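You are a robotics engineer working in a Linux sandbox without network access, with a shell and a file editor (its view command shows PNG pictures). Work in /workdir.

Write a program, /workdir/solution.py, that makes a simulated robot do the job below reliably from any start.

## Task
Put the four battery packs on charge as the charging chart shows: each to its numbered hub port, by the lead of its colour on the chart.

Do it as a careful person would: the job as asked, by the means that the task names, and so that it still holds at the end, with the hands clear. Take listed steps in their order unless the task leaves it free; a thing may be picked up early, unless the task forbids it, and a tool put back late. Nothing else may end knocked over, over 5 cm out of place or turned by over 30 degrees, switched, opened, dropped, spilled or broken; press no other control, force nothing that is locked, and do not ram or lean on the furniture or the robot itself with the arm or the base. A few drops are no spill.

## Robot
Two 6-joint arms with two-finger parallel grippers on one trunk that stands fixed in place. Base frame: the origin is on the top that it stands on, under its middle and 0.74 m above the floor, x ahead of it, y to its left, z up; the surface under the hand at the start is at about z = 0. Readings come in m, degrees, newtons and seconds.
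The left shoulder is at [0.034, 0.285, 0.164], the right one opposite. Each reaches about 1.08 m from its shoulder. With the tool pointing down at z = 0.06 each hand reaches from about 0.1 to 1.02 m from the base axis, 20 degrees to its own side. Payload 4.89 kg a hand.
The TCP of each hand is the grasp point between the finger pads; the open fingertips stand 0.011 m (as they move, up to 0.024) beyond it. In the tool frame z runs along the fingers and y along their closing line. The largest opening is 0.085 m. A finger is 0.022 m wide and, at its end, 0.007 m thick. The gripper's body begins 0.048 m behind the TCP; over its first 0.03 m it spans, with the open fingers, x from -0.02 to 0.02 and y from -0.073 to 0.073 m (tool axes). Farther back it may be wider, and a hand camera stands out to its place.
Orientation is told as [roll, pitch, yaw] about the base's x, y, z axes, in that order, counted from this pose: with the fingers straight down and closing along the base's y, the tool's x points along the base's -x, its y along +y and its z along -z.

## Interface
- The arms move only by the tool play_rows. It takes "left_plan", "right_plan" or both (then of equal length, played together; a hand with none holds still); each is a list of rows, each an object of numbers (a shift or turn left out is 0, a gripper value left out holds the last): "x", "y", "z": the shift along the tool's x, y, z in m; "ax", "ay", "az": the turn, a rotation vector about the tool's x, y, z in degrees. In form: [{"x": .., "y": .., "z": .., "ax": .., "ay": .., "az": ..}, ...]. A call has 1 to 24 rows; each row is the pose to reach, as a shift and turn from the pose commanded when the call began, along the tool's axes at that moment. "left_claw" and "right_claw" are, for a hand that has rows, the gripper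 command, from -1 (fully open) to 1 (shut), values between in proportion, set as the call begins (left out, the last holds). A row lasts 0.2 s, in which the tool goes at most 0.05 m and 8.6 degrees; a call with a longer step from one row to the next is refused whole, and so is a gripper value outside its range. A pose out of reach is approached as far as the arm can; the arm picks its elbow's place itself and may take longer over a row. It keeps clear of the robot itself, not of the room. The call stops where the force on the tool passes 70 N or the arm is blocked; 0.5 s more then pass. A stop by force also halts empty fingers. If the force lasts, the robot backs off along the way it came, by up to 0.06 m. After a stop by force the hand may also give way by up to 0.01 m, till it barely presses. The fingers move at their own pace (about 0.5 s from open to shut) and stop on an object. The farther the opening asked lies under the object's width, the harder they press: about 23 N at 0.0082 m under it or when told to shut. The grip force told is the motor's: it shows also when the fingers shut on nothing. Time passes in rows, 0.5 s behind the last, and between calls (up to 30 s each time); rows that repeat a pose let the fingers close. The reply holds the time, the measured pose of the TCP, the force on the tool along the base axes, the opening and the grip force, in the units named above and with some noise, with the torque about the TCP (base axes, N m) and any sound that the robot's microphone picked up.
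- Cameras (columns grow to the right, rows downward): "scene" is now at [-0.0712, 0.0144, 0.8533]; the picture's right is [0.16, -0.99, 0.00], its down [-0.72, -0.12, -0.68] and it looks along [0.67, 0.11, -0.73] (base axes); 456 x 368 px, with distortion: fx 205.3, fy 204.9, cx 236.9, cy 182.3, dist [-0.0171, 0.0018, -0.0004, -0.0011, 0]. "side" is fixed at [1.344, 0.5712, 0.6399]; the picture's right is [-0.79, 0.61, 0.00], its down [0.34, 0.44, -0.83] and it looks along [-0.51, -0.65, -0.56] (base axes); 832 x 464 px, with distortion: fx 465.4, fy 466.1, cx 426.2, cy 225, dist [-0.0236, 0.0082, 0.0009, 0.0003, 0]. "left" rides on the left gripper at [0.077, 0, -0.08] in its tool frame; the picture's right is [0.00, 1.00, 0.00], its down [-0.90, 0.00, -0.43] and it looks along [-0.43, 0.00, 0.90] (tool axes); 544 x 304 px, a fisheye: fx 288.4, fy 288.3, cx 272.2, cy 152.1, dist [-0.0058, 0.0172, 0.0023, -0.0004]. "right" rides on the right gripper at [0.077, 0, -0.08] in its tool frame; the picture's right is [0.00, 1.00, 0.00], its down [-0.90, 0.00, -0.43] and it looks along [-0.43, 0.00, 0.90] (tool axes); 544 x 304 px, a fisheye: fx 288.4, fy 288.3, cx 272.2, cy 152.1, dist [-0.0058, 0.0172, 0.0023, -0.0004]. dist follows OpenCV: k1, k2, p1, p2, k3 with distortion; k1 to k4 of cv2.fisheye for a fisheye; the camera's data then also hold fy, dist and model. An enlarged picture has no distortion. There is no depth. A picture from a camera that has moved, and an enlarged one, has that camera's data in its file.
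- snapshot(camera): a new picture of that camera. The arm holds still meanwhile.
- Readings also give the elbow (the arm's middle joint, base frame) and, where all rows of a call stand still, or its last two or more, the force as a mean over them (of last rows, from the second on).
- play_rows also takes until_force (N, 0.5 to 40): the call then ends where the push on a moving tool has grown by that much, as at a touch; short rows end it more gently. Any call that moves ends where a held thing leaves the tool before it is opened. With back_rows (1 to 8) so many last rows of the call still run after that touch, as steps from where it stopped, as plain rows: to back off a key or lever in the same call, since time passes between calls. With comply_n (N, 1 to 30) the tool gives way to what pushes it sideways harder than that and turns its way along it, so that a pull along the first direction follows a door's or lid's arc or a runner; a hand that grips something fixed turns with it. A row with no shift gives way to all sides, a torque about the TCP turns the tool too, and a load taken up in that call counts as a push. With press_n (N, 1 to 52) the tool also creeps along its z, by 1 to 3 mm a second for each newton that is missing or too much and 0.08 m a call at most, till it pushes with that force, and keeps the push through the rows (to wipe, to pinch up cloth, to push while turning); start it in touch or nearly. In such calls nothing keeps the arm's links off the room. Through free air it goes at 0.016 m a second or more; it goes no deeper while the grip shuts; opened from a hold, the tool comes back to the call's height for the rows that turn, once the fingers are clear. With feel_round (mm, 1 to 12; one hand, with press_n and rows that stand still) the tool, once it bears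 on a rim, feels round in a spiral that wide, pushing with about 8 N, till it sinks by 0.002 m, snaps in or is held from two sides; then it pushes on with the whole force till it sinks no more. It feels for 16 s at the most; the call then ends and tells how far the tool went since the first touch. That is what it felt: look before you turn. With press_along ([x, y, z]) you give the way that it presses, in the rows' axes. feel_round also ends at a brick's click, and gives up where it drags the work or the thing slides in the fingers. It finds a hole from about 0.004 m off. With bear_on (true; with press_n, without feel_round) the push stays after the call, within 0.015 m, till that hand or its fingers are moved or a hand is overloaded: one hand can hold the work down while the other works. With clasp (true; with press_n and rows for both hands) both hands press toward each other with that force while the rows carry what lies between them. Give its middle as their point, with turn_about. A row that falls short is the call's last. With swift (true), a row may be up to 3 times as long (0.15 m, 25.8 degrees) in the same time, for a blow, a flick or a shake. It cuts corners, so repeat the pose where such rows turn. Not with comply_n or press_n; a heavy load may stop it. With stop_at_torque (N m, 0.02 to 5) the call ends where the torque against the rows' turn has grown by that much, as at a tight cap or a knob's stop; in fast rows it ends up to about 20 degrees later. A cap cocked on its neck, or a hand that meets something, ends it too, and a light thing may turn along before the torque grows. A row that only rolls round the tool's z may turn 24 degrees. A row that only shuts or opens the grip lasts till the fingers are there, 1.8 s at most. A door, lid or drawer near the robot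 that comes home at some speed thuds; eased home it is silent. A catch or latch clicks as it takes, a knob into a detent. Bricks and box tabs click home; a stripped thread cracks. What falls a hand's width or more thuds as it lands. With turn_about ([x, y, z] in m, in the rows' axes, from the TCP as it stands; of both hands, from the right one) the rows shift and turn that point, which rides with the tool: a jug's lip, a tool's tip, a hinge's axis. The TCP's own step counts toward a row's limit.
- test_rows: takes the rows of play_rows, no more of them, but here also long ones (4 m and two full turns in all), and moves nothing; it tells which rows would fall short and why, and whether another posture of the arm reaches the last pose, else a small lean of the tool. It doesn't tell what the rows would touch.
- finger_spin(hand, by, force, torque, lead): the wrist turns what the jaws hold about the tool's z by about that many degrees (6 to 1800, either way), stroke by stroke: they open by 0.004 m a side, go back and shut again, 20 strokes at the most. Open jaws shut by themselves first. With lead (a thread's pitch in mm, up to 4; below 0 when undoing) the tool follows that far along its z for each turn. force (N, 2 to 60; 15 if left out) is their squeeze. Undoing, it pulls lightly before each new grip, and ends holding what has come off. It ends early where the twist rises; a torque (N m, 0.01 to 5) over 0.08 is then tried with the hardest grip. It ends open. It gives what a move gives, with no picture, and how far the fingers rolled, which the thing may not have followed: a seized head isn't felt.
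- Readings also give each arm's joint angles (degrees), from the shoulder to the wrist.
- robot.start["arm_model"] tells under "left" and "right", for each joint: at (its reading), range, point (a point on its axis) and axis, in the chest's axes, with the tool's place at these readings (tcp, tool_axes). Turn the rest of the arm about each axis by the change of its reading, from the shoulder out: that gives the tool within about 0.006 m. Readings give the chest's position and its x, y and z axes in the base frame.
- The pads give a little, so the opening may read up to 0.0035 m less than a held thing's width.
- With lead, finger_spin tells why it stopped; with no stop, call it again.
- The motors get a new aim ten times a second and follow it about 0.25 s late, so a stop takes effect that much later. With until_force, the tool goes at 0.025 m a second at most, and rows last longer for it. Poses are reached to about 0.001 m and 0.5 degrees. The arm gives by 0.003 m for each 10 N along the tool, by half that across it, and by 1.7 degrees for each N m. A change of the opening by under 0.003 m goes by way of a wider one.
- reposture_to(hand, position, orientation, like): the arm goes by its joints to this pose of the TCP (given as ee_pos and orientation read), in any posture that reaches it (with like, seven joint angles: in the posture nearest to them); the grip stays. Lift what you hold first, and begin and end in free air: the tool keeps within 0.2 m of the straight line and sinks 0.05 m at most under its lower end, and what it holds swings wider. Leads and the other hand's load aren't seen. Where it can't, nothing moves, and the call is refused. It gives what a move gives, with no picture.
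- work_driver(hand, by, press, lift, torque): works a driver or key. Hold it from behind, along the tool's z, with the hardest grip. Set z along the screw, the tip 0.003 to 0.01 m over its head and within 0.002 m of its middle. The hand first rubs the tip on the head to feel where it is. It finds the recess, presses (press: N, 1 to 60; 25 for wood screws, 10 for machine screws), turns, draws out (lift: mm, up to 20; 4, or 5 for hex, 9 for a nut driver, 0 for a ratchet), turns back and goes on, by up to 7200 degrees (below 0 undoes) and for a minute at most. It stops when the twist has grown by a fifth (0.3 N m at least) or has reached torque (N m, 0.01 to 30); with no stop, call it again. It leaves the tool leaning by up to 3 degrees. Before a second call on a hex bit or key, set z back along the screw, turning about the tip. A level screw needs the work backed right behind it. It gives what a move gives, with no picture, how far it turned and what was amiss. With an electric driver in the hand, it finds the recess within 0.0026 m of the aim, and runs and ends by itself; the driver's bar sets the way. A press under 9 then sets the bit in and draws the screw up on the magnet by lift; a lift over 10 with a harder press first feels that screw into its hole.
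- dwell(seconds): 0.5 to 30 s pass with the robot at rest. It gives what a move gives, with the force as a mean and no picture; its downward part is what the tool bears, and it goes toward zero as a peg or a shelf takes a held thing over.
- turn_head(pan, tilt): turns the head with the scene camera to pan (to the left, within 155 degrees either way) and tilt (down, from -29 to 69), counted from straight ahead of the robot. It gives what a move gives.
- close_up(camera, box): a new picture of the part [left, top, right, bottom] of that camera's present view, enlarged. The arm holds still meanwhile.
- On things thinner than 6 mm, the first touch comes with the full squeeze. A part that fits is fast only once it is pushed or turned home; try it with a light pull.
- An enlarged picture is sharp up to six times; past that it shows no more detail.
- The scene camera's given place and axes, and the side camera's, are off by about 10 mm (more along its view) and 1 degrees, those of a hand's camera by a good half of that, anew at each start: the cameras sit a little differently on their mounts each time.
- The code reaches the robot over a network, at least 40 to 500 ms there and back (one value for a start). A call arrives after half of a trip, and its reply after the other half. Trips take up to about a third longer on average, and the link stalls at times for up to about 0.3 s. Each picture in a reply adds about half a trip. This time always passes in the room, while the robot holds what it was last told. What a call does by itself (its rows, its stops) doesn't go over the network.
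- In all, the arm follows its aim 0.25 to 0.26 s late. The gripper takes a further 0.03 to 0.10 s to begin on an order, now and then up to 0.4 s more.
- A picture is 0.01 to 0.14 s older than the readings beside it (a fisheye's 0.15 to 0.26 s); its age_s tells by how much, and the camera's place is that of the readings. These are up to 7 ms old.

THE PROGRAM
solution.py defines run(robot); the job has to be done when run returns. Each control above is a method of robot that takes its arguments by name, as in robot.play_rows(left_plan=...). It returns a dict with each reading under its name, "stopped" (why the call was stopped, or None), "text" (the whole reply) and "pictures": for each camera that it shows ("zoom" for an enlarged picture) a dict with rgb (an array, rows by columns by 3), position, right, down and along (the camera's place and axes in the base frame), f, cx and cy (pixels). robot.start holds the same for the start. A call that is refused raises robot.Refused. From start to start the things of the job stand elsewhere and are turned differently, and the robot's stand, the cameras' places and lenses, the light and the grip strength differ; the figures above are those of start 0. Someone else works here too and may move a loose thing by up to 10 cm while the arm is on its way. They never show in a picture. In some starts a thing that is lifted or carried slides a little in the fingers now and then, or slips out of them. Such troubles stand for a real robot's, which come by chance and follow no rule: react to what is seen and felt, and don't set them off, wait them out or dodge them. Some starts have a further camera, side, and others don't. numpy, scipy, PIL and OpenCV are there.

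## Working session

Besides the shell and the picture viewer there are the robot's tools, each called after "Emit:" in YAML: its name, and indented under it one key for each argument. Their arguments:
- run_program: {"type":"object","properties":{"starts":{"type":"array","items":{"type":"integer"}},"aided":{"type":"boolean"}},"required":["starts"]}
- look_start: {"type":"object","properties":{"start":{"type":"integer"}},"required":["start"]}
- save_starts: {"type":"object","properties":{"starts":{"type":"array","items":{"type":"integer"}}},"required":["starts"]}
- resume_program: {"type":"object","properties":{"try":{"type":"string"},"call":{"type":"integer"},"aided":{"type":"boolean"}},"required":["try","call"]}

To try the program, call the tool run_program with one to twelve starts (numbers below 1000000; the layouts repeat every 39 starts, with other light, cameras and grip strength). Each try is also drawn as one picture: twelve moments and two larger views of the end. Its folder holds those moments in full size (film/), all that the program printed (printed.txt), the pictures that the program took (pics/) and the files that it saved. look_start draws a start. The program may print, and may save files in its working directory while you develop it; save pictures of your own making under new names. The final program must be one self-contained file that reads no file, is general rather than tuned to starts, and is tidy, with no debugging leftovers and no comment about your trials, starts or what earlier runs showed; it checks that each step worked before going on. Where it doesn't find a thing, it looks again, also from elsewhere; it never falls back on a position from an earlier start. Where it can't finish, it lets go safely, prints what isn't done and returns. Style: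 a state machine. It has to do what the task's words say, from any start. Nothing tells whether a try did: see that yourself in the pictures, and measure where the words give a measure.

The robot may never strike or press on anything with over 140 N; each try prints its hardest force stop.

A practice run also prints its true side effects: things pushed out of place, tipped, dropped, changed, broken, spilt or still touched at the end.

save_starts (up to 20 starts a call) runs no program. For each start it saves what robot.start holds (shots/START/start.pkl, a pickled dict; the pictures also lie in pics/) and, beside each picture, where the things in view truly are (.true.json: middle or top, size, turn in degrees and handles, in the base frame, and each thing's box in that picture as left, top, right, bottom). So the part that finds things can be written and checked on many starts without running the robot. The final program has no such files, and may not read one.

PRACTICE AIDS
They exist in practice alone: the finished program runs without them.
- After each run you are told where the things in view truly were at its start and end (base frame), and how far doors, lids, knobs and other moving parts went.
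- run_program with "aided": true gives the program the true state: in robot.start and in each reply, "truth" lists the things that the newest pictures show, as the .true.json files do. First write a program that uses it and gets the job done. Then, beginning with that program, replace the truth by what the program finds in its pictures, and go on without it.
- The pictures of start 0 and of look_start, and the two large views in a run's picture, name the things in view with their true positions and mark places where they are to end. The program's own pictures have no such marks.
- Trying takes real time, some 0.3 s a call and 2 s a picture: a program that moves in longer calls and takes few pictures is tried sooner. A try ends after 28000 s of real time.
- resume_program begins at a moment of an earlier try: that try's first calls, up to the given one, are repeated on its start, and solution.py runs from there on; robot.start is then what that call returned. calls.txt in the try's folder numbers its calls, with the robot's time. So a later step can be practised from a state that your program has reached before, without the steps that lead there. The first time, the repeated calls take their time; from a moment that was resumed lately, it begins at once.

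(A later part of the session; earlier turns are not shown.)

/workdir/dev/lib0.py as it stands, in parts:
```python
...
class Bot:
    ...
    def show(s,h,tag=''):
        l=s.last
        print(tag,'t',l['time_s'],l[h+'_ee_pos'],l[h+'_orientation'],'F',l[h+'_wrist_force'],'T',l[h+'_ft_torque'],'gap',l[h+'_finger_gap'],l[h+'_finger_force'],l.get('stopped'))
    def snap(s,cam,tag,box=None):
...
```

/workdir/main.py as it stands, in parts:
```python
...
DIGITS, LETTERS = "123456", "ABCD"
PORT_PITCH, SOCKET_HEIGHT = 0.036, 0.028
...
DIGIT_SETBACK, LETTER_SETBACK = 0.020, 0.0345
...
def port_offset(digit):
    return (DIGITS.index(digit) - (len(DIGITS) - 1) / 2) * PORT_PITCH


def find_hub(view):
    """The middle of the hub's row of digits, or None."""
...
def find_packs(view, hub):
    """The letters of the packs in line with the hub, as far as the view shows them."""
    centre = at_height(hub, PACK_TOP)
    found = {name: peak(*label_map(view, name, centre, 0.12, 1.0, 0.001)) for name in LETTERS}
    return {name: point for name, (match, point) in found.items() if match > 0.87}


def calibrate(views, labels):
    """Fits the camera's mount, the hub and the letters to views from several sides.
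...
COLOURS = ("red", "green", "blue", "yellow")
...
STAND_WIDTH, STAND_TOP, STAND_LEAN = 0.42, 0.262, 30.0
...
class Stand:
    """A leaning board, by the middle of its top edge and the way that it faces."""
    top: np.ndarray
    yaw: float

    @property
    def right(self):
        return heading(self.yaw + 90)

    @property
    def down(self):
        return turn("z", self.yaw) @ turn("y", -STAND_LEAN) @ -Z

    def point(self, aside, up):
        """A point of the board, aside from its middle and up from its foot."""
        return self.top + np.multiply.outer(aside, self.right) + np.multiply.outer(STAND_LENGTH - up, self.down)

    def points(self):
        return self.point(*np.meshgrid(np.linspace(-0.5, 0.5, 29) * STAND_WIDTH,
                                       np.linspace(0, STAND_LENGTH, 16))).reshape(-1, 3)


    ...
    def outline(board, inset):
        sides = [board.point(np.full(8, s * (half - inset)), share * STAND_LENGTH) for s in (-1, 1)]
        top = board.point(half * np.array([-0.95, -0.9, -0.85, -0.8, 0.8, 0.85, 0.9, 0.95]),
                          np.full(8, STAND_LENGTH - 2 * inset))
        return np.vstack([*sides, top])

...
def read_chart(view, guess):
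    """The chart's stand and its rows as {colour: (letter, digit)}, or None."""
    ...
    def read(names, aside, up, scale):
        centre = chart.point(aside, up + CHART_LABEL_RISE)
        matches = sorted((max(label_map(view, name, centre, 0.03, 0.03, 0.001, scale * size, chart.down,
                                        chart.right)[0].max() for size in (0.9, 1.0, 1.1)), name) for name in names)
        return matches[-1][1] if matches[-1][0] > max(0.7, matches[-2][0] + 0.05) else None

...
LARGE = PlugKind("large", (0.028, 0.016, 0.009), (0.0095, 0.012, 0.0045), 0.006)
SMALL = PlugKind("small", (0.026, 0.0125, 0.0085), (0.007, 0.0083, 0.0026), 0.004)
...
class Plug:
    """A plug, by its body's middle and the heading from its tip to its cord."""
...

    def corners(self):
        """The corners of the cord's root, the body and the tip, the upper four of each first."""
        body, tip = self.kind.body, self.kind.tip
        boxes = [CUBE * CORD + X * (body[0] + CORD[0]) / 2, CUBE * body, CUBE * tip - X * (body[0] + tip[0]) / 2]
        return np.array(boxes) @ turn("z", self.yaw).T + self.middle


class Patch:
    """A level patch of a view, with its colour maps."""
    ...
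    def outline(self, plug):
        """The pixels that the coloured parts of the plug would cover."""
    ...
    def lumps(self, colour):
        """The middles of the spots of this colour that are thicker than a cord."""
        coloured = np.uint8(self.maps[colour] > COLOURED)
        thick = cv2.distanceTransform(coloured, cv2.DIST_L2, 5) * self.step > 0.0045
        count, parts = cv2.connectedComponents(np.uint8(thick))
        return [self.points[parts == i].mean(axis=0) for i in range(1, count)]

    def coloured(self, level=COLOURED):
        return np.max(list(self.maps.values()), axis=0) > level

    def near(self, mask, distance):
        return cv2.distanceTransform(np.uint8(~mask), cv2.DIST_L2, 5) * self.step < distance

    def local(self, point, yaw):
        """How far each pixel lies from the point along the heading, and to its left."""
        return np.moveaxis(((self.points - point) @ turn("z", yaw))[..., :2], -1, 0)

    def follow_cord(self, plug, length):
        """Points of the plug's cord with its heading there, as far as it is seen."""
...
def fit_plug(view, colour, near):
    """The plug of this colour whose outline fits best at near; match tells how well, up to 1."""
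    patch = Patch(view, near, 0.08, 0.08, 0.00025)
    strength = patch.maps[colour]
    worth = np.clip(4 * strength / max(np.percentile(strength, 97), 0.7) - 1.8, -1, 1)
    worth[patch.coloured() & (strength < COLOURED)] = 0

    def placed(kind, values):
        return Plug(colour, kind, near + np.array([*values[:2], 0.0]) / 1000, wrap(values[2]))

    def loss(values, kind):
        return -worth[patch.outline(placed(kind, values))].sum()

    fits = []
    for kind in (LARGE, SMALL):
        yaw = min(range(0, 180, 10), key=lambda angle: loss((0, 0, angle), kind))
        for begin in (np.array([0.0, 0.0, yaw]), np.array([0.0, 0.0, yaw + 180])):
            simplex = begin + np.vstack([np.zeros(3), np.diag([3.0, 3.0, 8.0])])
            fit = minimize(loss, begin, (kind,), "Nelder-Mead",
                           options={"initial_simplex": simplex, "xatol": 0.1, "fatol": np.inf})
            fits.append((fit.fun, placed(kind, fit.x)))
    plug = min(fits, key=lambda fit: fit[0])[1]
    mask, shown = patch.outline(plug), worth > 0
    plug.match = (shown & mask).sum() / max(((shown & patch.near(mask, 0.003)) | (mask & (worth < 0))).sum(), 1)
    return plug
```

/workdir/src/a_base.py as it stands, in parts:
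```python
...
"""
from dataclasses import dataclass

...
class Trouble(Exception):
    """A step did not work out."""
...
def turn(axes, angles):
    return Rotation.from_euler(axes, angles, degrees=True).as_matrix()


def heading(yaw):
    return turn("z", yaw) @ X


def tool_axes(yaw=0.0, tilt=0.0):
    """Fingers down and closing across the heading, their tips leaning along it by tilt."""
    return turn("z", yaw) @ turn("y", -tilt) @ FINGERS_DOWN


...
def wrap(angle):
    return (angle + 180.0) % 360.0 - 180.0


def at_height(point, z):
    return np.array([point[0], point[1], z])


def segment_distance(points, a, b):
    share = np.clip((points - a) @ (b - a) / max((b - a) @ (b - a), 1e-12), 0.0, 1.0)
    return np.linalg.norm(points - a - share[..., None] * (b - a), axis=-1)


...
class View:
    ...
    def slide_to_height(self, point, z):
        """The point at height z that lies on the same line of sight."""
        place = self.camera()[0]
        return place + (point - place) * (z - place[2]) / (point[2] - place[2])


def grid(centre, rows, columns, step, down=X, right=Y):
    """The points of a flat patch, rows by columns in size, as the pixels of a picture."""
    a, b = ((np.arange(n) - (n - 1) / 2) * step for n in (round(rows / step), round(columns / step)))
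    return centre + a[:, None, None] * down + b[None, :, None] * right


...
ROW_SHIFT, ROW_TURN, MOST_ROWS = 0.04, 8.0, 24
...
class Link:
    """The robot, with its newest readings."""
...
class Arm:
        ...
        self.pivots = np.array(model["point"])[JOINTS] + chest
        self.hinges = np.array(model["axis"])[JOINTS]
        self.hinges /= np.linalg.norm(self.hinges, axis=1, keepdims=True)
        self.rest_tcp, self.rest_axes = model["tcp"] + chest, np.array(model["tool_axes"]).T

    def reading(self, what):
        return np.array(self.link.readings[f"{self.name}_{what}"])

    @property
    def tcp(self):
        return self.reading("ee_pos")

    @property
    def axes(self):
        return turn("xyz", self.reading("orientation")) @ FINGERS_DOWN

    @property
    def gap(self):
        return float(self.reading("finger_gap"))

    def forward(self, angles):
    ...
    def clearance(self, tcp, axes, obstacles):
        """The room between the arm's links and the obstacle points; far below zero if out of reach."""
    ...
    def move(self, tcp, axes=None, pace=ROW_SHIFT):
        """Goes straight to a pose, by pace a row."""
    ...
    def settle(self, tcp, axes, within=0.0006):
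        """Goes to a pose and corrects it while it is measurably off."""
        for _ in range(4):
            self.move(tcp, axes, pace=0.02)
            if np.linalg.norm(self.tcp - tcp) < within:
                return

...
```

View /workdir/tmp/a.png

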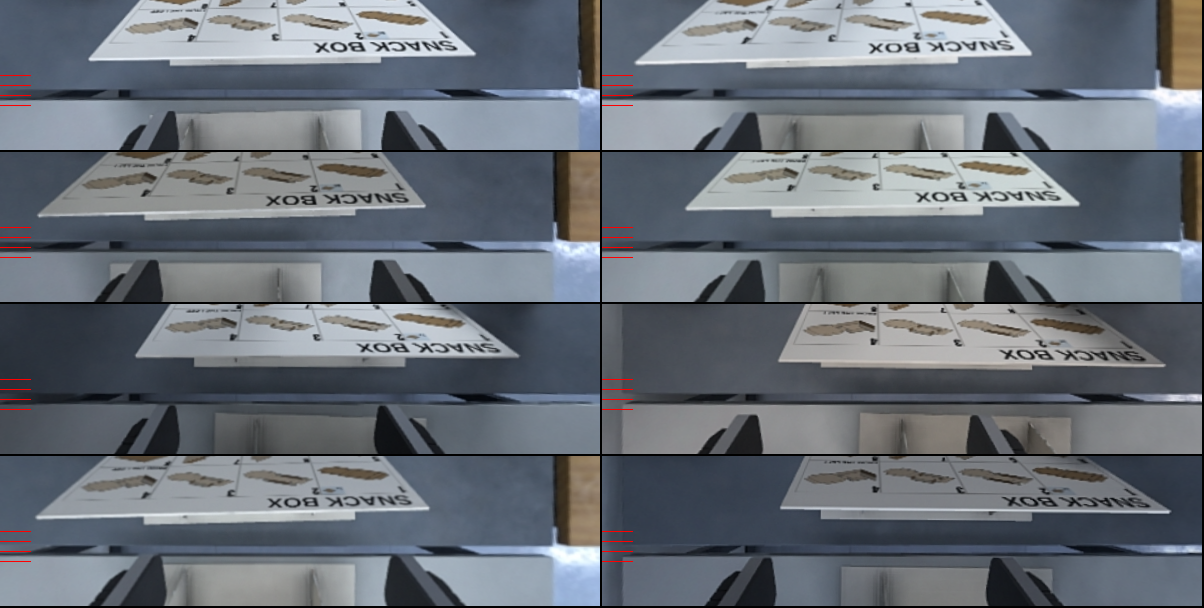

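```bash
cd /workdir && python3 - <<'E'
s=open('src/d_things.py').read()
s=s.replace('''    yaw: float
    match: float = 0.0
''','''    yaw: float
    match: float = 0.0
    largeness: float = 0.0
''')
s=s.replace('''    plug = min(fits, key=lambda fit: fit[0])[1]
''','''    plug = min(fits, key=lambda fit: fit[0])[1]
    plug.largeness = min(fit[0] for fit in fits[:2]) / min(fits[2][0], fits[3][0], -1.0)
''')
s=s.replace('''    def corners(self):''','''    @property
    def key(self):
        return self.colour, self.kind

    def corners(self):''')
open('src/d_things.py','w').write(s)
E
cat > src/e_job.py <<'E'


# ---------------------------------------------------------------- the job

MARGIN = 0.008            # between an arm and a stand
PAD_REACH = 0.022         # from the TCP to the axis of a plug held by the fingertips
TOUCH_HEIGHT = 0.0255     # of the TCP with the fingertips on the table
FINGER_LENGTH, FINGER_THICKNESS, FINGER_PLAY = 0.022, 0.007, 0.005
CORD_WIDTH = 0.004
CARRY_HEIGHT, HOVER_HEIGHT, OVERVIEW_HEIGHT = 0.05, 0.115, 0.28
INSERT_TILTS, FETCH_TILTS = (10, 12, 5, 0), (10, 20, 0, 28, -10)
MOST_YAW = 135
SEATING_FORCE = 16
MOST_TRIES, MOST_TROUBLES = 7, 30


@dataclass
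class Grip:
    """Where and how the fingers take a lead; direct if the plug can go in as it is then held."""
    point: np.ndarray
    yaw: float
    tilt: float
    width: float
    direct: bool

    @property
    def axes(self):
        return tool_axes(self.yaw, self.tilt)

    @property
    def tcp(self):
        return self.point - PAD_REACH * self.axes[:, 2]


class Job:
    """A state machine: each state is a method that gives the next state."""

    def __init__(self, robot):
        self.link = Link(robot)
        self.arm, self.other = Arm(self.link, "right"), Arm(self.link, "left")
        self.leaflet = self.leaflet_home = self.chart = self.hub = None
        self.labels, self.facing, self.plan = {}, 0.0, {}
        self.seated, self.tries = set(), Counter()
        self.loose, self.table = [], []
        self.plug = self.grip = self.offset = None
        self.troubles = self.idle_turns = 0

    def run(self):
        state = self.look_for_leaflet
        while state:
            try:
                state = state()
            except Trouble as trouble:
                print(f"{state.__name__}: {trouble}")
                self.troubles += 1
                state = self.recover if self.troubles < MOST_TROUBLES + 5 else None
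        self.report()

    # ------------------------------------------------------------ places

    def obstacles(self, leaflet=None):
        stands = [stand for stand in (leaflet or self.leaflet, self.chart) if stand]
        return np.vstack([-Z, *(stand.points() for stand in stands)])

    def leaflet_aside(self, arm):
        """Where the leaflet is out of this arm's way."""
        if self.leaflet_home:
            return Stand(np.array([self.leaflet_home.top[0] + 0.045, -0.085 * arm.side, STAND_TOP]), 180.0)

    def reaches(self, arm, tcp, axes):
        return arm.clearance(tcp, axes, self.obstacles(self.leaflet_aside(arm))) > MARGIN

    def go(self, tcp, axes, pace=ROW_SHIFT):
        if self.arm.clearance(tcp, axes, self.obstacles()) < MARGIN / 2:
            raise Trouble(f"the {self.arm.name} arm has no room at {np.round(tcp, 2)}")
        self.arm.move(tcp, axes, pace)

    def views(self, poses, **framing):
        """The views from those poses, given as (tcp, yaw, tilt), at which the arm has room."""
        for tcp, yaw, tilt in poses:
            if self.arm.clearance(np.array(tcp), tool_axes(yaw, tilt), self.obstacles()) > MARGIN:
                self.arm.move(np.array(tcp), tool_axes(yaw, tilt))
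                yield self.arm.look(**framing)

    def park(self, arm):
        if arm.tcp[2] < 0.2:
            arm.move(at_height(arm.tcp, 0.2))
        if arm.tcp[0] < 0.65:
            arm.move(at_height(arm.tcp, max(arm.tcp[2], 0.4)))
        arm.move(np.array([0.56, 0.27 * arm.side, 0.4]), tool_axes())

    def swap_arms(self):
        self.park(self.arm)
        self.arm, self.other = self.other, self.arm

    @property
    def face(self):
        """The x of the hub's face."""
        return self.hub[0] + DIGIT_SETBACK

    def seat(self, colour, kind):
        """Where the middle of this plug is when it is home: the large one in the hub, the small in the pack."""
        letter, digit = self.plan[colour]
        label, setback = (digit, DIGIT_SETBACK) if kind is LARGE else (letter, LETTER_SETBACK)
        place = self.labels[self.arm.name].get(label, self.labels[self.other.name].get(label))
        return at_height(place + heading(self.facing) * (setback + kind.body[0] / 2 + 0.0005), SOCKET_HEIGHT)

    def unseated(self):
        return [(colour, kind) for colour in self.plan for kind in (LARGE, SMALL) if (colour, kind) not in self.seated]

    # ------------------------------------------------------------ the survey

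    def leaflet_views(self):
        x, y = self.leaflet.top[:2] if self.leaflet else (0.24, -0.03)
        return self.views(((x + 0.015, y + aside * self.arm.side, 0.47), 0, -20) for aside in (0.02, 0.09, -0.05))

    def look_for_leaflet(self):
        """The leaflet stands between the shoulders, where a far reach would bring an upper arm down on it."""
        self.park(self.other)
        self.park(self.arm)
        self.arm.grip(0.085)
        self.leaflet = next(filter(None, map(find_leaflet, self.leaflet_views())), None)
        return self.look_for_station

    def look_for_station(self):
        hub, packs = None, {}
        self.park(self.arm)
        for view in self.views(((x, y, 0.28), 0, 0) for x in (0.62, 0.72) for y in (-0.12, 0.04, -0.27)):
            hub = find_hub(view) if hub is None else hub
            if hub is not None:
                packs = {**find_packs(view, hub), **packs}
            if len(packs) == len(LETTERS):
                break
        else:
            raise Trouble("the hub and the four packs were not all found")
        self.hub = hub
        self.labels["first look"] = {**packs, **{digit: hub + port_offset(digit) * Y for digit in DIGITS}}
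        return self.calibrate_hand

    def calibrate_hand(self):
        x, y = self.hub[:2] + 0.004 * self.troubles
        side = self.arm.side
        poses = [((x + ahead, y + aside * side, z), yaw * side, tilt) for ahead, aside, z, yaw, tilt in (
            (-0.05, 0.04, 0.16, 0, 10), (-0.01, 0.10, 0.16, 0, -15), (0.0, 0.02, 0.17, -80, 0),
            (0.0, 0.08, 0.17, -160, 0), (-0.03, 0.22, 0.15, 0, 0), (0.0, 0.16, 0.17, 80, 0))]
        views = list(self.views(poses))
        self.arm.move(self.arm.tcp + 0.05 * Z, tool_axes())
        self.arm.mount, self.facing, self.labels[self.arm.name] = calibrate(views, self.labels["first look"])
        self.hub = np.mean([self.labels[self.arm.name][digit] for digit in DIGITS], axis=0)
        if not self.plan:
            return self.read_plan
        self.swap_arms()
        return self.make_room if self.arm.name in self.labels else self.calibrate_hand

    def read_plan(self):
        guess = Stand(at_height(self.hub - 0.3 * X, STAND_TOP), 0.0)
        x, y = self.hub[:2]
        for view in self.views(((x + ahead, y + aside, 0.28), 0, tilt) for ahead, aside, tilt in (
                (-0.13, -0.02, -35), (-0.14, 0.04, -30), (-0.12, -0.10, -38), (-0.16, -0.02, -30))):
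            reading = read_chart(view, guess)
            if reading:
                self.chart, self.plan = reading
                print("chart:", ", ".join(f"pack {letter} by the {colour} lead to port {digit}"
                                          for colour, (letter, digit) in self.plan.items()))
                self.swap_arms()
                return self.calibrate_hand
        raise Trouble("the chart could not be read")

    # ------------------------------------------------------------ the leaflet

    def locate_leaflet(self):
        leaflet = next(filter(None, map(find_leaflet, self.leaflet_views())), None)
        if leaflet is None:
            raise Trouble("the leaflet was not found again")
        self.leaflet = leaflet

    def slide_leaflet(self, goal):
        """Slides the leaflet by its top edge till it is seen at the goal."""
        arm = self.arm

        def pose(stand, depth):
            axes = turn("z", stand.yaw - 180) @ turn("y", STAND_LEAN) @ tool_axes(-90 * arm.side)
            return stand.top + depth * axes[:, 2], axes

        for _ in range(4):
            if np.linalg.norm(self.leaflet.top - goal.top) < 0.012 and abs(wrap(self.leaflet.yaw - goal.yaw)) < 5:
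                return
            arm.move(*pose(self.leaflet, -0.09))
            arm.move(*pose(self.leaflet, 0.012), pace=0.02)
            for gap in (0.025, 0.012, 0.0):
                arm.grip(gap)
            if arm.gap > 0.001:
                corner = Stand(np.array([max(goal.top[0], self.leaflet.top[0]), 0.0, STAND_TOP]), goal.yaw)
                corner.top[1] = min((self.leaflet, goal), key=lambda stand: stand.top[0]).top[1]
                for stand in (corner, goal):
                    arm.move(*pose(stand, 0.012), pace=0.012)
                    self.leaflet = stand
            arm.grip(0.085)
            arm.move(arm.tcp - 0.1 * arm.axes[:, 2])
            self.locate_leaflet()
        raise Trouble("the leaflet did not slide to its place")

    def make_room(self):
        if self.leaflet:
            self.park(self.arm)
            self.arm.grip(0.085)
            self.locate_leaflet()
            self.leaflet_home = self.leaflet_home or self.leaflet
            self.slide_leaflet(self.leaflet_aside(self.arm))
            self.park(self.arm)
        return self.overview

    # ------------------------------------------------------------ finding the next plug

    def in_socket(self, views, colour, kind):
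        """The plug if the views show it in line with its socket, home or not."""
        seat = self.seat(colour, kind)
        fits = [fit_plug(view, colour, seat) for view in views if abs(view.tcp[1] - seat[1]) < 0.33]
        fits = [plug for plug in fits if plug.match > 0.6]
        misses = np.array([(plug.middle - seat) @ turn("z", self.facing) for plug in fits])
        if fits and np.abs(misses[:, 1]).max() < 0.004 and np.abs(misses[:, 0]).max() < 0.012:
            return Plug(colour, kind, seat + heading(self.facing) * misses[:, 0].mean(), self.facing)

    def overview(self):
        """Looks over this arm's side and the middle: what is home, and where the loose plugs lie."""
        self.arm.grip(0.085)
        shift = 0.03 * (self.idle_turns // 2)
        views = list(self.views(((self.face + 0.075, self.hub[1] + (aside + shift) * self.arm.side,
                                  OVERVIEW_HEIGHT + shift), 0, 0) for aside in (0.26, -0.02)))
        self.table = [Patch(view, np.array([self.face + 0.155, view.tcp[1], 0.0045]), 0.33, 0.62, 0.001)
                      for view in views]
        self.loose, sockets = [], []
        for colour in self.plan:
            for kind in (LARGE, SMALL):
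                seat = self.seat(colour, kind)
                if self.tries[colour, kind] and min(abs(view.tcp[1] - seat[1]) for view in views) < 0.2:
                    plug = self.in_socket(views, colour, kind)
                    if plug is None or np.linalg.norm(plug.middle - seat) > 0.003:
                        self.seated.discard((colour, kind))
                    if plug and plug.key not in self.seated:
                        self.loose.append(plug)
            self.loose += self.find_loose(colour)
        return self.choose

    def find_loose(self, colour):
        """The plugs of this colour that lie on the table."""
        taken = self.seated | {plug.key for plug in self.loose}
        kinds = [kind for kind in (LARGE, SMALL) if (colour, kind) not in taken]
        spots = sorted(((abs(spot[1] - patch.view.tcp[1]), patch.view, spot) for patch in self.table
                        for spot in patch.lumps(colour)), key=lambda entry: entry[0])
        plugs = []
        for _, view, spot in spots if kinds else []:
            known = [plug.middle for plug in plugs] + [view.slide_to_height(self.seat(*key), spot[2])
                                                       for key in taken if key[0] == colour]
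            if all(np.linalg.norm(spot - place) > 0.016 for place in known):
                plugs += [plug for plug in [fit_plug(view, colour, spot)] if plug.match > 0.55]
        plugs = sorted(plugs, key=lambda plug: -plug.match)[:len(kinds)]
        if len(plugs) == len(kinds):
            for plug, kind in zip(sorted(plugs, key=lambda plug: -plug.largeness), kinds):
                plug.kind = kind
        return plugs

    def direct_grip(self, arm, plug):
        """A grip by which this arm can take the plug and put it in, or None."""
        hold, width = plug.kind.hold, plug.kind.body[1]
        for tilt in INSERT_TILTS if abs(plug.yaw) < MOST_YAW else ():
            grip = Grip(plug.middle + heading(plug.yaw) * hold, plug.yaw, tilt, width, True)
            entry = Grip(self.seat(*plug.key) + heading(self.facing) * (hold + 0.02), self.facing, tilt, width, True)
            if all(self.reaches(arm, pose.tcp, pose.axes) for pose in (grip, entry)):
                return grip

    def fetching_grip(self, arm, point, yaw, width):
        """Any grip by which this arm can take hold of a lead there, or None."""
        for angle in sorted((wrap(yaw), wrap(yaw + 180)), key=abs):
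            for tilt in FETCH_TILTS if abs(angle) < MOST_YAW else ():
                grip = Grip(point, angle, tilt, width, False)
                if self.reaches(arm, grip.tcp, grip.axes):
                    return grip

    def is_mine(self, plug):
        """Whether this arm can put the plug in, or can fetch it where the other cannot put it in either."""
        return bool(self.direct_grip(self.arm, plug) or (
            not self.direct_grip(self.other, plug) and self.fetching_grip(self.arm, plug.middle, plug.yaw, 0.0)))

    def drawback(self, plug):
        order = [("green", LARGE), ("blue", LARGE), ("red", LARGE), ("red", SMALL), ("green", SMALL),
                 ("blue", SMALL), ("yellow", SMALL), ("yellow", LARGE)]
        return order.index(plug.key) + 2.5 * self.tries[plug.key]

    def choose(self):
        plugs = sorted((plug for plug in self.loose if self.tries[plug.key] < MOST_TRIES), key=self.drawback)
        self.plug = next(filter(self.is_mine, plugs), None)
        if self.plug:
            self.idle_turns = 0
            return self.inspect
        self.idle_turns += 1
        if not self.unseated() or self.idle_turns > 4:
            return self.tidy_up
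        self.swap_arms()
        return self.make_room

    def inspect(self):
        """Looks closely at the chosen plug, and picks a grip with room for the fingers."""
        plug = self.plug
        self.tries[plug.key] += 1
        if plug.middle[2] > 0.02:
            self.grip = self.direct_grip(self.arm, plug)
            return self.grasp
        centre = plug.middle + heading(plug.yaw) * 0.025
        poses = (((max(plug.middle[0] - back, self.face + 0.07), plug.middle[1], HOVER_HEIGHT), 0, tilt)
                 for back, tilt in ((0.01, 0), (0.02, 10), (0.04, 20)))
        for view in self.views(poses, at=centre, span=0.17):
            patch = Patch(view, centre, 0.17, 0.17, 0.0005)
            fits = [fit_plug(view, plug.colour, spot) for spot in patch.lumps(plug.colour)
                    if np.linalg.norm(spot - plug.middle) < 0.025]
            fits = [fit for fit in fits if fit.match > 0.6]
            if fits:
                break
        else:
            raise Trouble(f"the {plug} is not where it was seen")
        self.plug = max(fits, key=lambda fit: fit.match)
        if (plug.colour, self.plug.kind) in self.seated:
            self.plug.kind = plug.kind
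        self.grip = self.free_grip(patch, self.plug)
        return self.grasp

    def free_grip(self, patch, plug):
        """The direct grip if the plug lies clear; else the nearest grip along the lead with room for the fingers."""
        body, tip = plug.kind.body, plug.kind.tip
        others = patch.coloured(0.4) & ~patch.near(patch.outline(plug), 0.002)
        others |= (patch.points[..., 0] < self.face + 0.003) & (np.abs(patch.points[..., 1] - self.hub[1]) < 0.36)

        def clutter(point, yaw, width):
            along, across = np.abs(patch.local(point, yaw))
            under = ((along < FINGER_LENGTH / 2 + 0.002) & (across > width / 2 + 0.0025)
                     & (across < width / 2 + FINGER_PLAY + FINGER_THICKNESS + 0.001))
            return (others & under).sum() * patch.step ** 2

        along, across = patch.local(plug.middle, plug.yaw)
        nose = (along < 0) & (along > -body[0] / 2 - tip[0]) & (np.abs(across) < body[1] / 2 + 0.002)
        crossed = (others & nose).sum() * patch.step ** 2 > 8e-6
        grip = self.direct_grip(self.arm, plug)
        if grip and not crossed and plug.match > 0.8 and clutter(grip.point, grip.yaw, grip.width) < 8e-6:
            return grip
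        holds = [(plug.middle + heading(plug.yaw) * back, plug.yaw, body[1]) for back in (plug.kind.hold, 0.015, -0.006)]
        holds += [(at_height(point, CORD_WIDTH / 2), yaw, CORD_WIDTH) for point, yaw in patch.follow_cord(plug, 0.07)
                  if np.linalg.norm(point - plug.middle) > 0.028]
        for hold in sorted(holds, key=lambda hold: max(clutter(*hold), 8e-6)):
            grip = self.fetching_grip(self.arm, *hold)
            if grip:
                return grip
        raise Trouble(f"the {plug} is out of reach")

    # ------------------------------------------------------------ moving a plug

    def check_held(self):
        if abs(self.arm.gap - self.grip.width) > 0.002 or self.arm.reading("finger_force") < 5:
            raise Trouble(f"the fingers do not hold the {self.plug} squarely (gap {self.arm.gap:.4f})")

    def grasp(self):
        arm, grip, plug = self.arm, self.grip, self.plug
        arm.grip(grip.width + 2 * FINGER_PLAY)
        self.go(at_height(grip.tcp, 0.09), grip.axes)
        if plug.middle[2] > 0.02:
            arm.settle(grip.tcp, grip.axes)
        else:
            arm.settle(at_height(grip.tcp, TOUCH_HEIGHT + 0.016), grip.axes, 0.001)
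            arm.push(-0.02 * Z, 3)
            if grip.width > CORD_WIDTH:
                arm.move(arm.tcp + 0.001 * Z)
        arm.grip(0.0)
        middle = at_height(plug.middle, max(plug.middle[2] * (plug.middle[2] > 0.02), plug.kind.body[2] / 2))
        self.offset = (middle - arm.tcp) @ turn("z", grip.yaw)
        if not grip.direct:
            return self.shift
        self.offset[1] = 0.0
        self.check_held()
        return self.insert if plug.middle[2] > 0.02 else self.carry

    def holding(self, middle, yaw):
        """The tool's pose that puts the held plug's middle there, with the tool at this yaw."""
        return middle - turn("z", yaw) @ self.offset, tool_axes(yaw, self.grip.tilt)

    def carry(self):
        arm, plug = self.arm, self.plug
        before = self.seat(*plug.key) + heading(self.facing) * (plug.kind.tip[0] + 0.012)
        tcp, axes = self.holding(at_height(before, CARRY_HEIGHT), self.facing)
        arm.move(np.array([max(arm.tcp[0], tcp[0]), arm.tcp[1], tcp[2]]), pace=0.015)
        self.check_held()
        self.go(tcp, axes, pace=0.02)
        self.check_held()
        return self.insert

    def insert(self):
        arm, plug = self.arm, self.plug
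        seat, out = self.seat(*plug.key), heading(self.facing)
        gap = plug.kind.tip[0] + 0.005
        if plug.middle[2] < 0.02:
            arm.settle(*self.holding(seat + out * gap, self.facing))
        reply = arm.push(-out * (gap + 0.005), SEATING_FORCE)
        short = (arm.tcp - self.holding(seat, self.facing)[0]) @ out
        if "snap" not in reply["text"] and short > 0.001:
            raise Trouble(f"the {plug} stopped {short * 1000:.0f} mm short")
        self.seated.add(plug.key)
        return self.release

    def release(self):
        self.offset = None
        self.arm.grip(self.arm.gap + 0.008)
        self.arm.move(self.arm.tcp - 0.02 * self.arm.axes[:, 2], pace=0.01)
        self.arm.move(at_height(self.arm.tcp, HOVER_HEIGHT))
        return self.overview

    def free_places(self):
        """Places in front of the sockets for the held plug, those clear of other leads and near its way first."""
        plug = self.plug
        wanted = plug.middle[1] + np.clip(self.seat(*plug.key)[1] - plug.middle[1], -0.06, 0.06)
        clutter = np.vstack([-Z, *(patch.points[patch.maps[colour] > 0.35] for patch in self.table
                                   for colour in COLOURS if colour != plug.colour)])[::3]
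        clutter = np.vstack([clutter, *(other.middle for other in self.loose if other.colour == plug.colour
                                        and np.linalg.norm(other.middle - plug.middle) > 0.02)])
        places = grid(np.array([self.face + 0.08, wanted, plug.kind.body[2] / 2]), 0.08, 0.3, 0.01).reshape(-1, 3)

        def merit(place):
            room = segment_distance(clutter, place - 0.018 * X, place + 0.018 * X).min()
            return min(room, 0.035) - 0.08 * abs(place[1] - wanted) - 0.02 * abs(place[0] - self.face - 0.08)

        return sorted(places, key=merit, reverse=True)

    def shift(self):
        """Moves a plug that cannot go in as it is held to a clear place, its tip toward the sockets."""
        arm, plug, grip = self.arm, self.plug, self.grip
        if arm.gap < 0.002:
            raise Trouble(f"the fingers missed the {plug}")
        yaw = np.clip(grip.yaw + wrap(self.facing - plug.yaw), -100, 100)
        for place in self.free_places()[:60]:
            tcp, axes = self.holding(place, yaw)
            laid = Plug(plug.colour, plug.kind, place, self.facing)
            if self.reaches(arm, tcp, axes) and (self.direct_grip(arm, laid) or self.direct_grip(self.other, laid)):
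                break
        else:
            raise Trouble(f"there is no place to lay the {plug}")
        drawn = arm.tcp + heading(plug.yaw) * 0.035 + 0.004 * Z
        if drawn[0] > self.face + 0.04 and self.reaches(arm, drawn, arm.axes) and arm.tcp[0] < self.face + 0.16:
            arm.move(drawn, pace=0.01)
        arm.move(arm.tcp + 0.03 * Z, pace=0.015)
        self.go(tcp + 0.03 * Z, axes, pace=0.02)
        return self.lay_down

    def lay_down(self):
        self.arm.move(at_height(self.arm.tcp, min(self.arm.tcp[2], TOUCH_HEIGHT + 0.015)), pace=0.015)
        self.arm.push(-0.02 * Z, 3)
        return self.release

    # ------------------------------------------------------------ trouble, and the end

    def recover(self):
        """Lets go of what is held, gets clear, and takes the job up again where it can."""
        arm, holding = self.arm, self.offset is not None
        self.offset = None
        if holding and arm.tcp[2] > TOUCH_HEIGHT + 0.008:
            arm.push(X * np.clip(self.face + 0.06 - arm.tcp[0], 0.001, 0.045), 20)
            self.lay_down()
        arm.grip(arm.gap + 0.01)
        arm.move(arm.tcp - 0.02 * arm.axes[:, 2], pace=0.01)
        arm.move(arm.tcp + 0.07 * Z if arm.tcp[2] < 0.35 else arm.tcp)
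        if self.troubles >= (MOST_TROUBLES if self.leaflet_home or self.tries else 4):
            return self.tidy_up
        if self.hub is None:
            return self.look_for_leaflet
        if self.arm.name not in self.labels or self.other.name not in self.labels:
            return self.calibrate_hand
        aside = self.leaflet_aside(arm)
        in_the_way = self.leaflet and (not aside or np.linalg.norm(self.leaflet.top - aside.top) > 0.015)
        return self.make_room if in_the_way or arm.tcp[0] < 0.6 else self.overview

    def tidy_up(self):
        self.park(self.arm)
        self.arm.grip(0.085)
        if self.leaflet_home:
            self.locate_leaflet()
            self.slide_leaflet(self.leaflet_home)
            self.park(self.arm)

    def report(self):
        if not self.plan:
            print("not done: no pack is on charge, since the station or its chart was not made out")
        for colour, kind in self.unseated():
            letter, digit = self.plan[colour]
            print(f"not done: the {kind.name} {colour} plug is not in "
                  + (f"port {digit}" if kind is LARGE else f"pack {letter}"))
        if self.leaflet_home and np.linalg.norm(self.leaflet.top - self.leaflet_home.top) > 0.03:
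            print("not done: the leaflet is not back in its place")
        if self.plan and not self.unseated():
            print("all four packs are on charge")


def run(robot):
    Job(robot).run()
E
sed -i 's/^from dataclasses import dataclass/from collections import Counter\nfrom dataclasses import dataclass/' src/a_base.py
cat > dev/hook.py <<'E'


# ======== practice only ========
import pickle, time, traceback
np.set_printoptions(precision=4, suppress=True, linewidth=200)
_LOG = open('log.txt', 'w'); _KNOWN = {}; _N = [0]; _STATE = ['']; _VIEWS = {}
def log(*a): print(*a, file=_LOG, flush=True)
_print = print
def print(*a, **k):
    _print(*a, **k)
    if 'file' not in k: log('>>', *a)
_call = Link.call
def call(self, control, **k):
    r = _call(self, control, **k); _N[0] += 1
    for t in r.get('truth', []): _KNOWN[t['name']] = t
    x = [l for l in r['text'].split('\n') if 'heard' in l or 'leant' in l or 'felt' in l or 'feel' in l]
    if x or (r.get('stopped') and 'as much as was asked' not in r['stopped']): log('      !', _N[0], control, r.get('stopped'), x)
    return r
Link.call = call
_look = Arm.look
def look(self, **k):
    v = _look(self, **k)
    tag = '%03d_%s' % (_N[0], _STATE[0])
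    _VIEWS[tag] = dict(picture=v.picture, tcp=v.tcp, axes=v.axes, mount=v.mount, truth={k: t for k, t in _KNOWN.items()})
    return v
Arm.look = look
_push = Arm.push
def push(self, shift, force, **k):
    p = self.tcp; r = _push(self, shift, force, **k)
    log('      push', _N[0], shift * 1000, force, 'from', p, 'went', (self.tcp - p) * 1000, 'F', self.reading('wrist_force'), bool(r['stopped']), 'gap', self.gap)
    return r
Arm.push = push
def _truth(plug):
    t = _KNOWN.get(str(plug))
    if not t: return ''
    yaw = t['yaw'] - 90; c = np.array(t['centre']) + heading(yaw) * (plug.kind.tip[0] - 0.008) / 2
    return 'true %s yaw %.0f tilt %s z %s' % (c, yaw, t['tilt'], t['foot_top_z'])
def _trace(name):
    f = getattr(Job, name)
    def g(self):
        _STATE[0] = name; t0 = time.process_time()
        log('[%d t=%.0f] %s %s' % (_N[0], self.link.readings['time_s'], name, self.arm.name))
        r = f(self)
        if name == 'overview': log('      loose', ['%s%s %.3f %.3f %.0f m%.2f' % (p.colour[0], p.kind.name[0].upper(), *p.middle[:2], p.yaw, p.match) for p in self.loose], 'seated', sorted(c[0] + k.name[0].upper() for c, k in self.seated))
        if name == 'inspect': log('      %s %s yaw %.1f m%.2f' % (self.plug, self.plug.middle, self.plug.yaw, self.plug.match), _truth(self.plug), self.grip)
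        if name == 'grasp': log('      gap', self.arm.gap, self.arm.reading('finger_force'), 'offset', self.offset)
        if name in ('grasp', 'carry') and HELD_LOOKS: _STATE[0] = name + '_held'; self.arm.look(at=self.arm.tcp + 0.022 * self.arm.axes[:, 2], span=0.06); log('      ', _truth(self.plug), 'tcp', self.arm.tcp, 'F', self.arm.reading('wrist_force'))
        if name in ('make_room', 'tidy_up', 'look_for_leaflet'): log('      ', self.leaflet)
        if name == 'calibrate_hand': log('      ', self.hub, self.facing, self.arm.mount, self.other.mount)
        return r
    g.__name__ = name; setattr(Job, name, g)
HELD_LOOKS = True
for _n in 'look_for_leaflet look_for_station calibrate_hand read_plan make_room overview choose inspect grasp carry insert release shift lay_down recover tidy_up'.split():
    if hasattr(Job, _n): _trace(_n)
def run(robot):
    try: Job(robot).run()
    except Exception: log(traceback.format_exc()); raise
    finally: pickle.dump(_VIEWS, open('views.pkl', 'wb'))
E
cat > dev/build.sh <<'E'
cat src/*.py > main.py
cat main.py dev/hook.py > solution.py
E
sh dev/build.sh; python3 -c "import main"; python3 -m pyflakes main.py 2>&1 | head; wc -l main.py
```

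```text
python3.13: No module named pyflakes
1106 main.py
```

Emit:
run_program:
  starts: [0]
  aided: true

```text
start 0: the program ran to its end; ended at 596 s after 409 calls; force stops 1, the hardest at 70 N; side effects: none; picture: runs/010_start0/film.png
truly, at the start (base frame, m): green lead middle [0.982, -0.126, 0.002]; large green plug middle [0.853, -0.075, 0.005], turned 95.0 degrees; small green plug middle [0.864, -0.199, 0.004], turned 95.0 degrees; red lead middle [0.914, -0.327, 0.002]; large red plug middle [0.777, -0.31, 0.005], turned 110.0 degrees; small red plug middle [0.82, -0.427, 0.004], turned 110.0 degrees; yellow lead middle [0.978, 0.205, 0.002]; large yellow plug middle [0.843, 0.233, 0.005], turned 52.0 degrees; small yellow plug middle [0.92, 0.33, 0.004], turned 52.0 degrees; blue lead middle [0.92, 0.066, 0.002]; large blue plug middle [0.801, -0.003, 0.005], turned 93.0 degrees; small blue plug middle [0.794, 0.12, 0.004], turned 93.0 degrees; battery pack middle [0.66, 0.15, 0.028], turned 90.0 degrees; charging chart middle [0.471, -0.021, 0.133], turned 92.0 degrees; battery pack middle [0.66, 0.26, 0.028], turned 90.0 degrees; battery pack middle [0.66, -0.25, 0.028], turned 90.0 degrees
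truly, at the end (base frame, m): green lead middle [0.855, -0.231, 0.013]; large green plug middle [0.744, -0.104, 0.028], turned 90.0 degrees; small green plug middle [0.744, -0.36, 0.027], turned 91.0 degrees; red lead middle [0.86, -0.146, 0.011]; large red plug middle [0.744, -0.032, 0.028], turned 90.0 degrees; small red plug middle [0.744, -0.249, 0.027], turned 90.0 degrees; yellow lead middle [0.855, 0.063, 0.015]; large yellow plug middle [0.744, -0.068, 0.028], turned 90.0 degrees; small yellow plug middle [0.744, 0.15, 0.028], turned 90.0 degrees; blue lead middle [0.85, 0.119, 0.014]; large blue plug middle [0.744, 0.04, 0.028], turned 90.0 degrees; small blue plug middle [0.744, 0.259, 0.028], turned 87.0 degrees; battery pack middle [0.66, -0.25, 0.028], turned 90.0 degrees; battery pack middle [0.66, 0.26, 0.028], turned 90.0 degrees; battery pack middle [0.66, -0.36, 0.028], turned 90.0 degrees; battery pack middle [0.66, 0.15, 0.028], turned 90.0 degrees
truly, parts that move: brown snack box left back ear turns from 90 (shut) to 0 (open) degrees: 0 at the start, 0 to 0 on the way, 0 at the end; brown snack box left side turns from 90 (shut) to 0 (open) degrees: 0 at the start, 0 to 0 on the way, 0 at the end
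chart: pack A by the green lead to port 2, pack B by the red lead to port 4, pack C by the yellow lead to port 3, pack D by the blue lead to port 6
release: stopped in row 3 (right hand): the force on the tool passed its limit at 70 N (the readings are from after the stop); the commanded pose is now the measured one
all four packs are on charge
```

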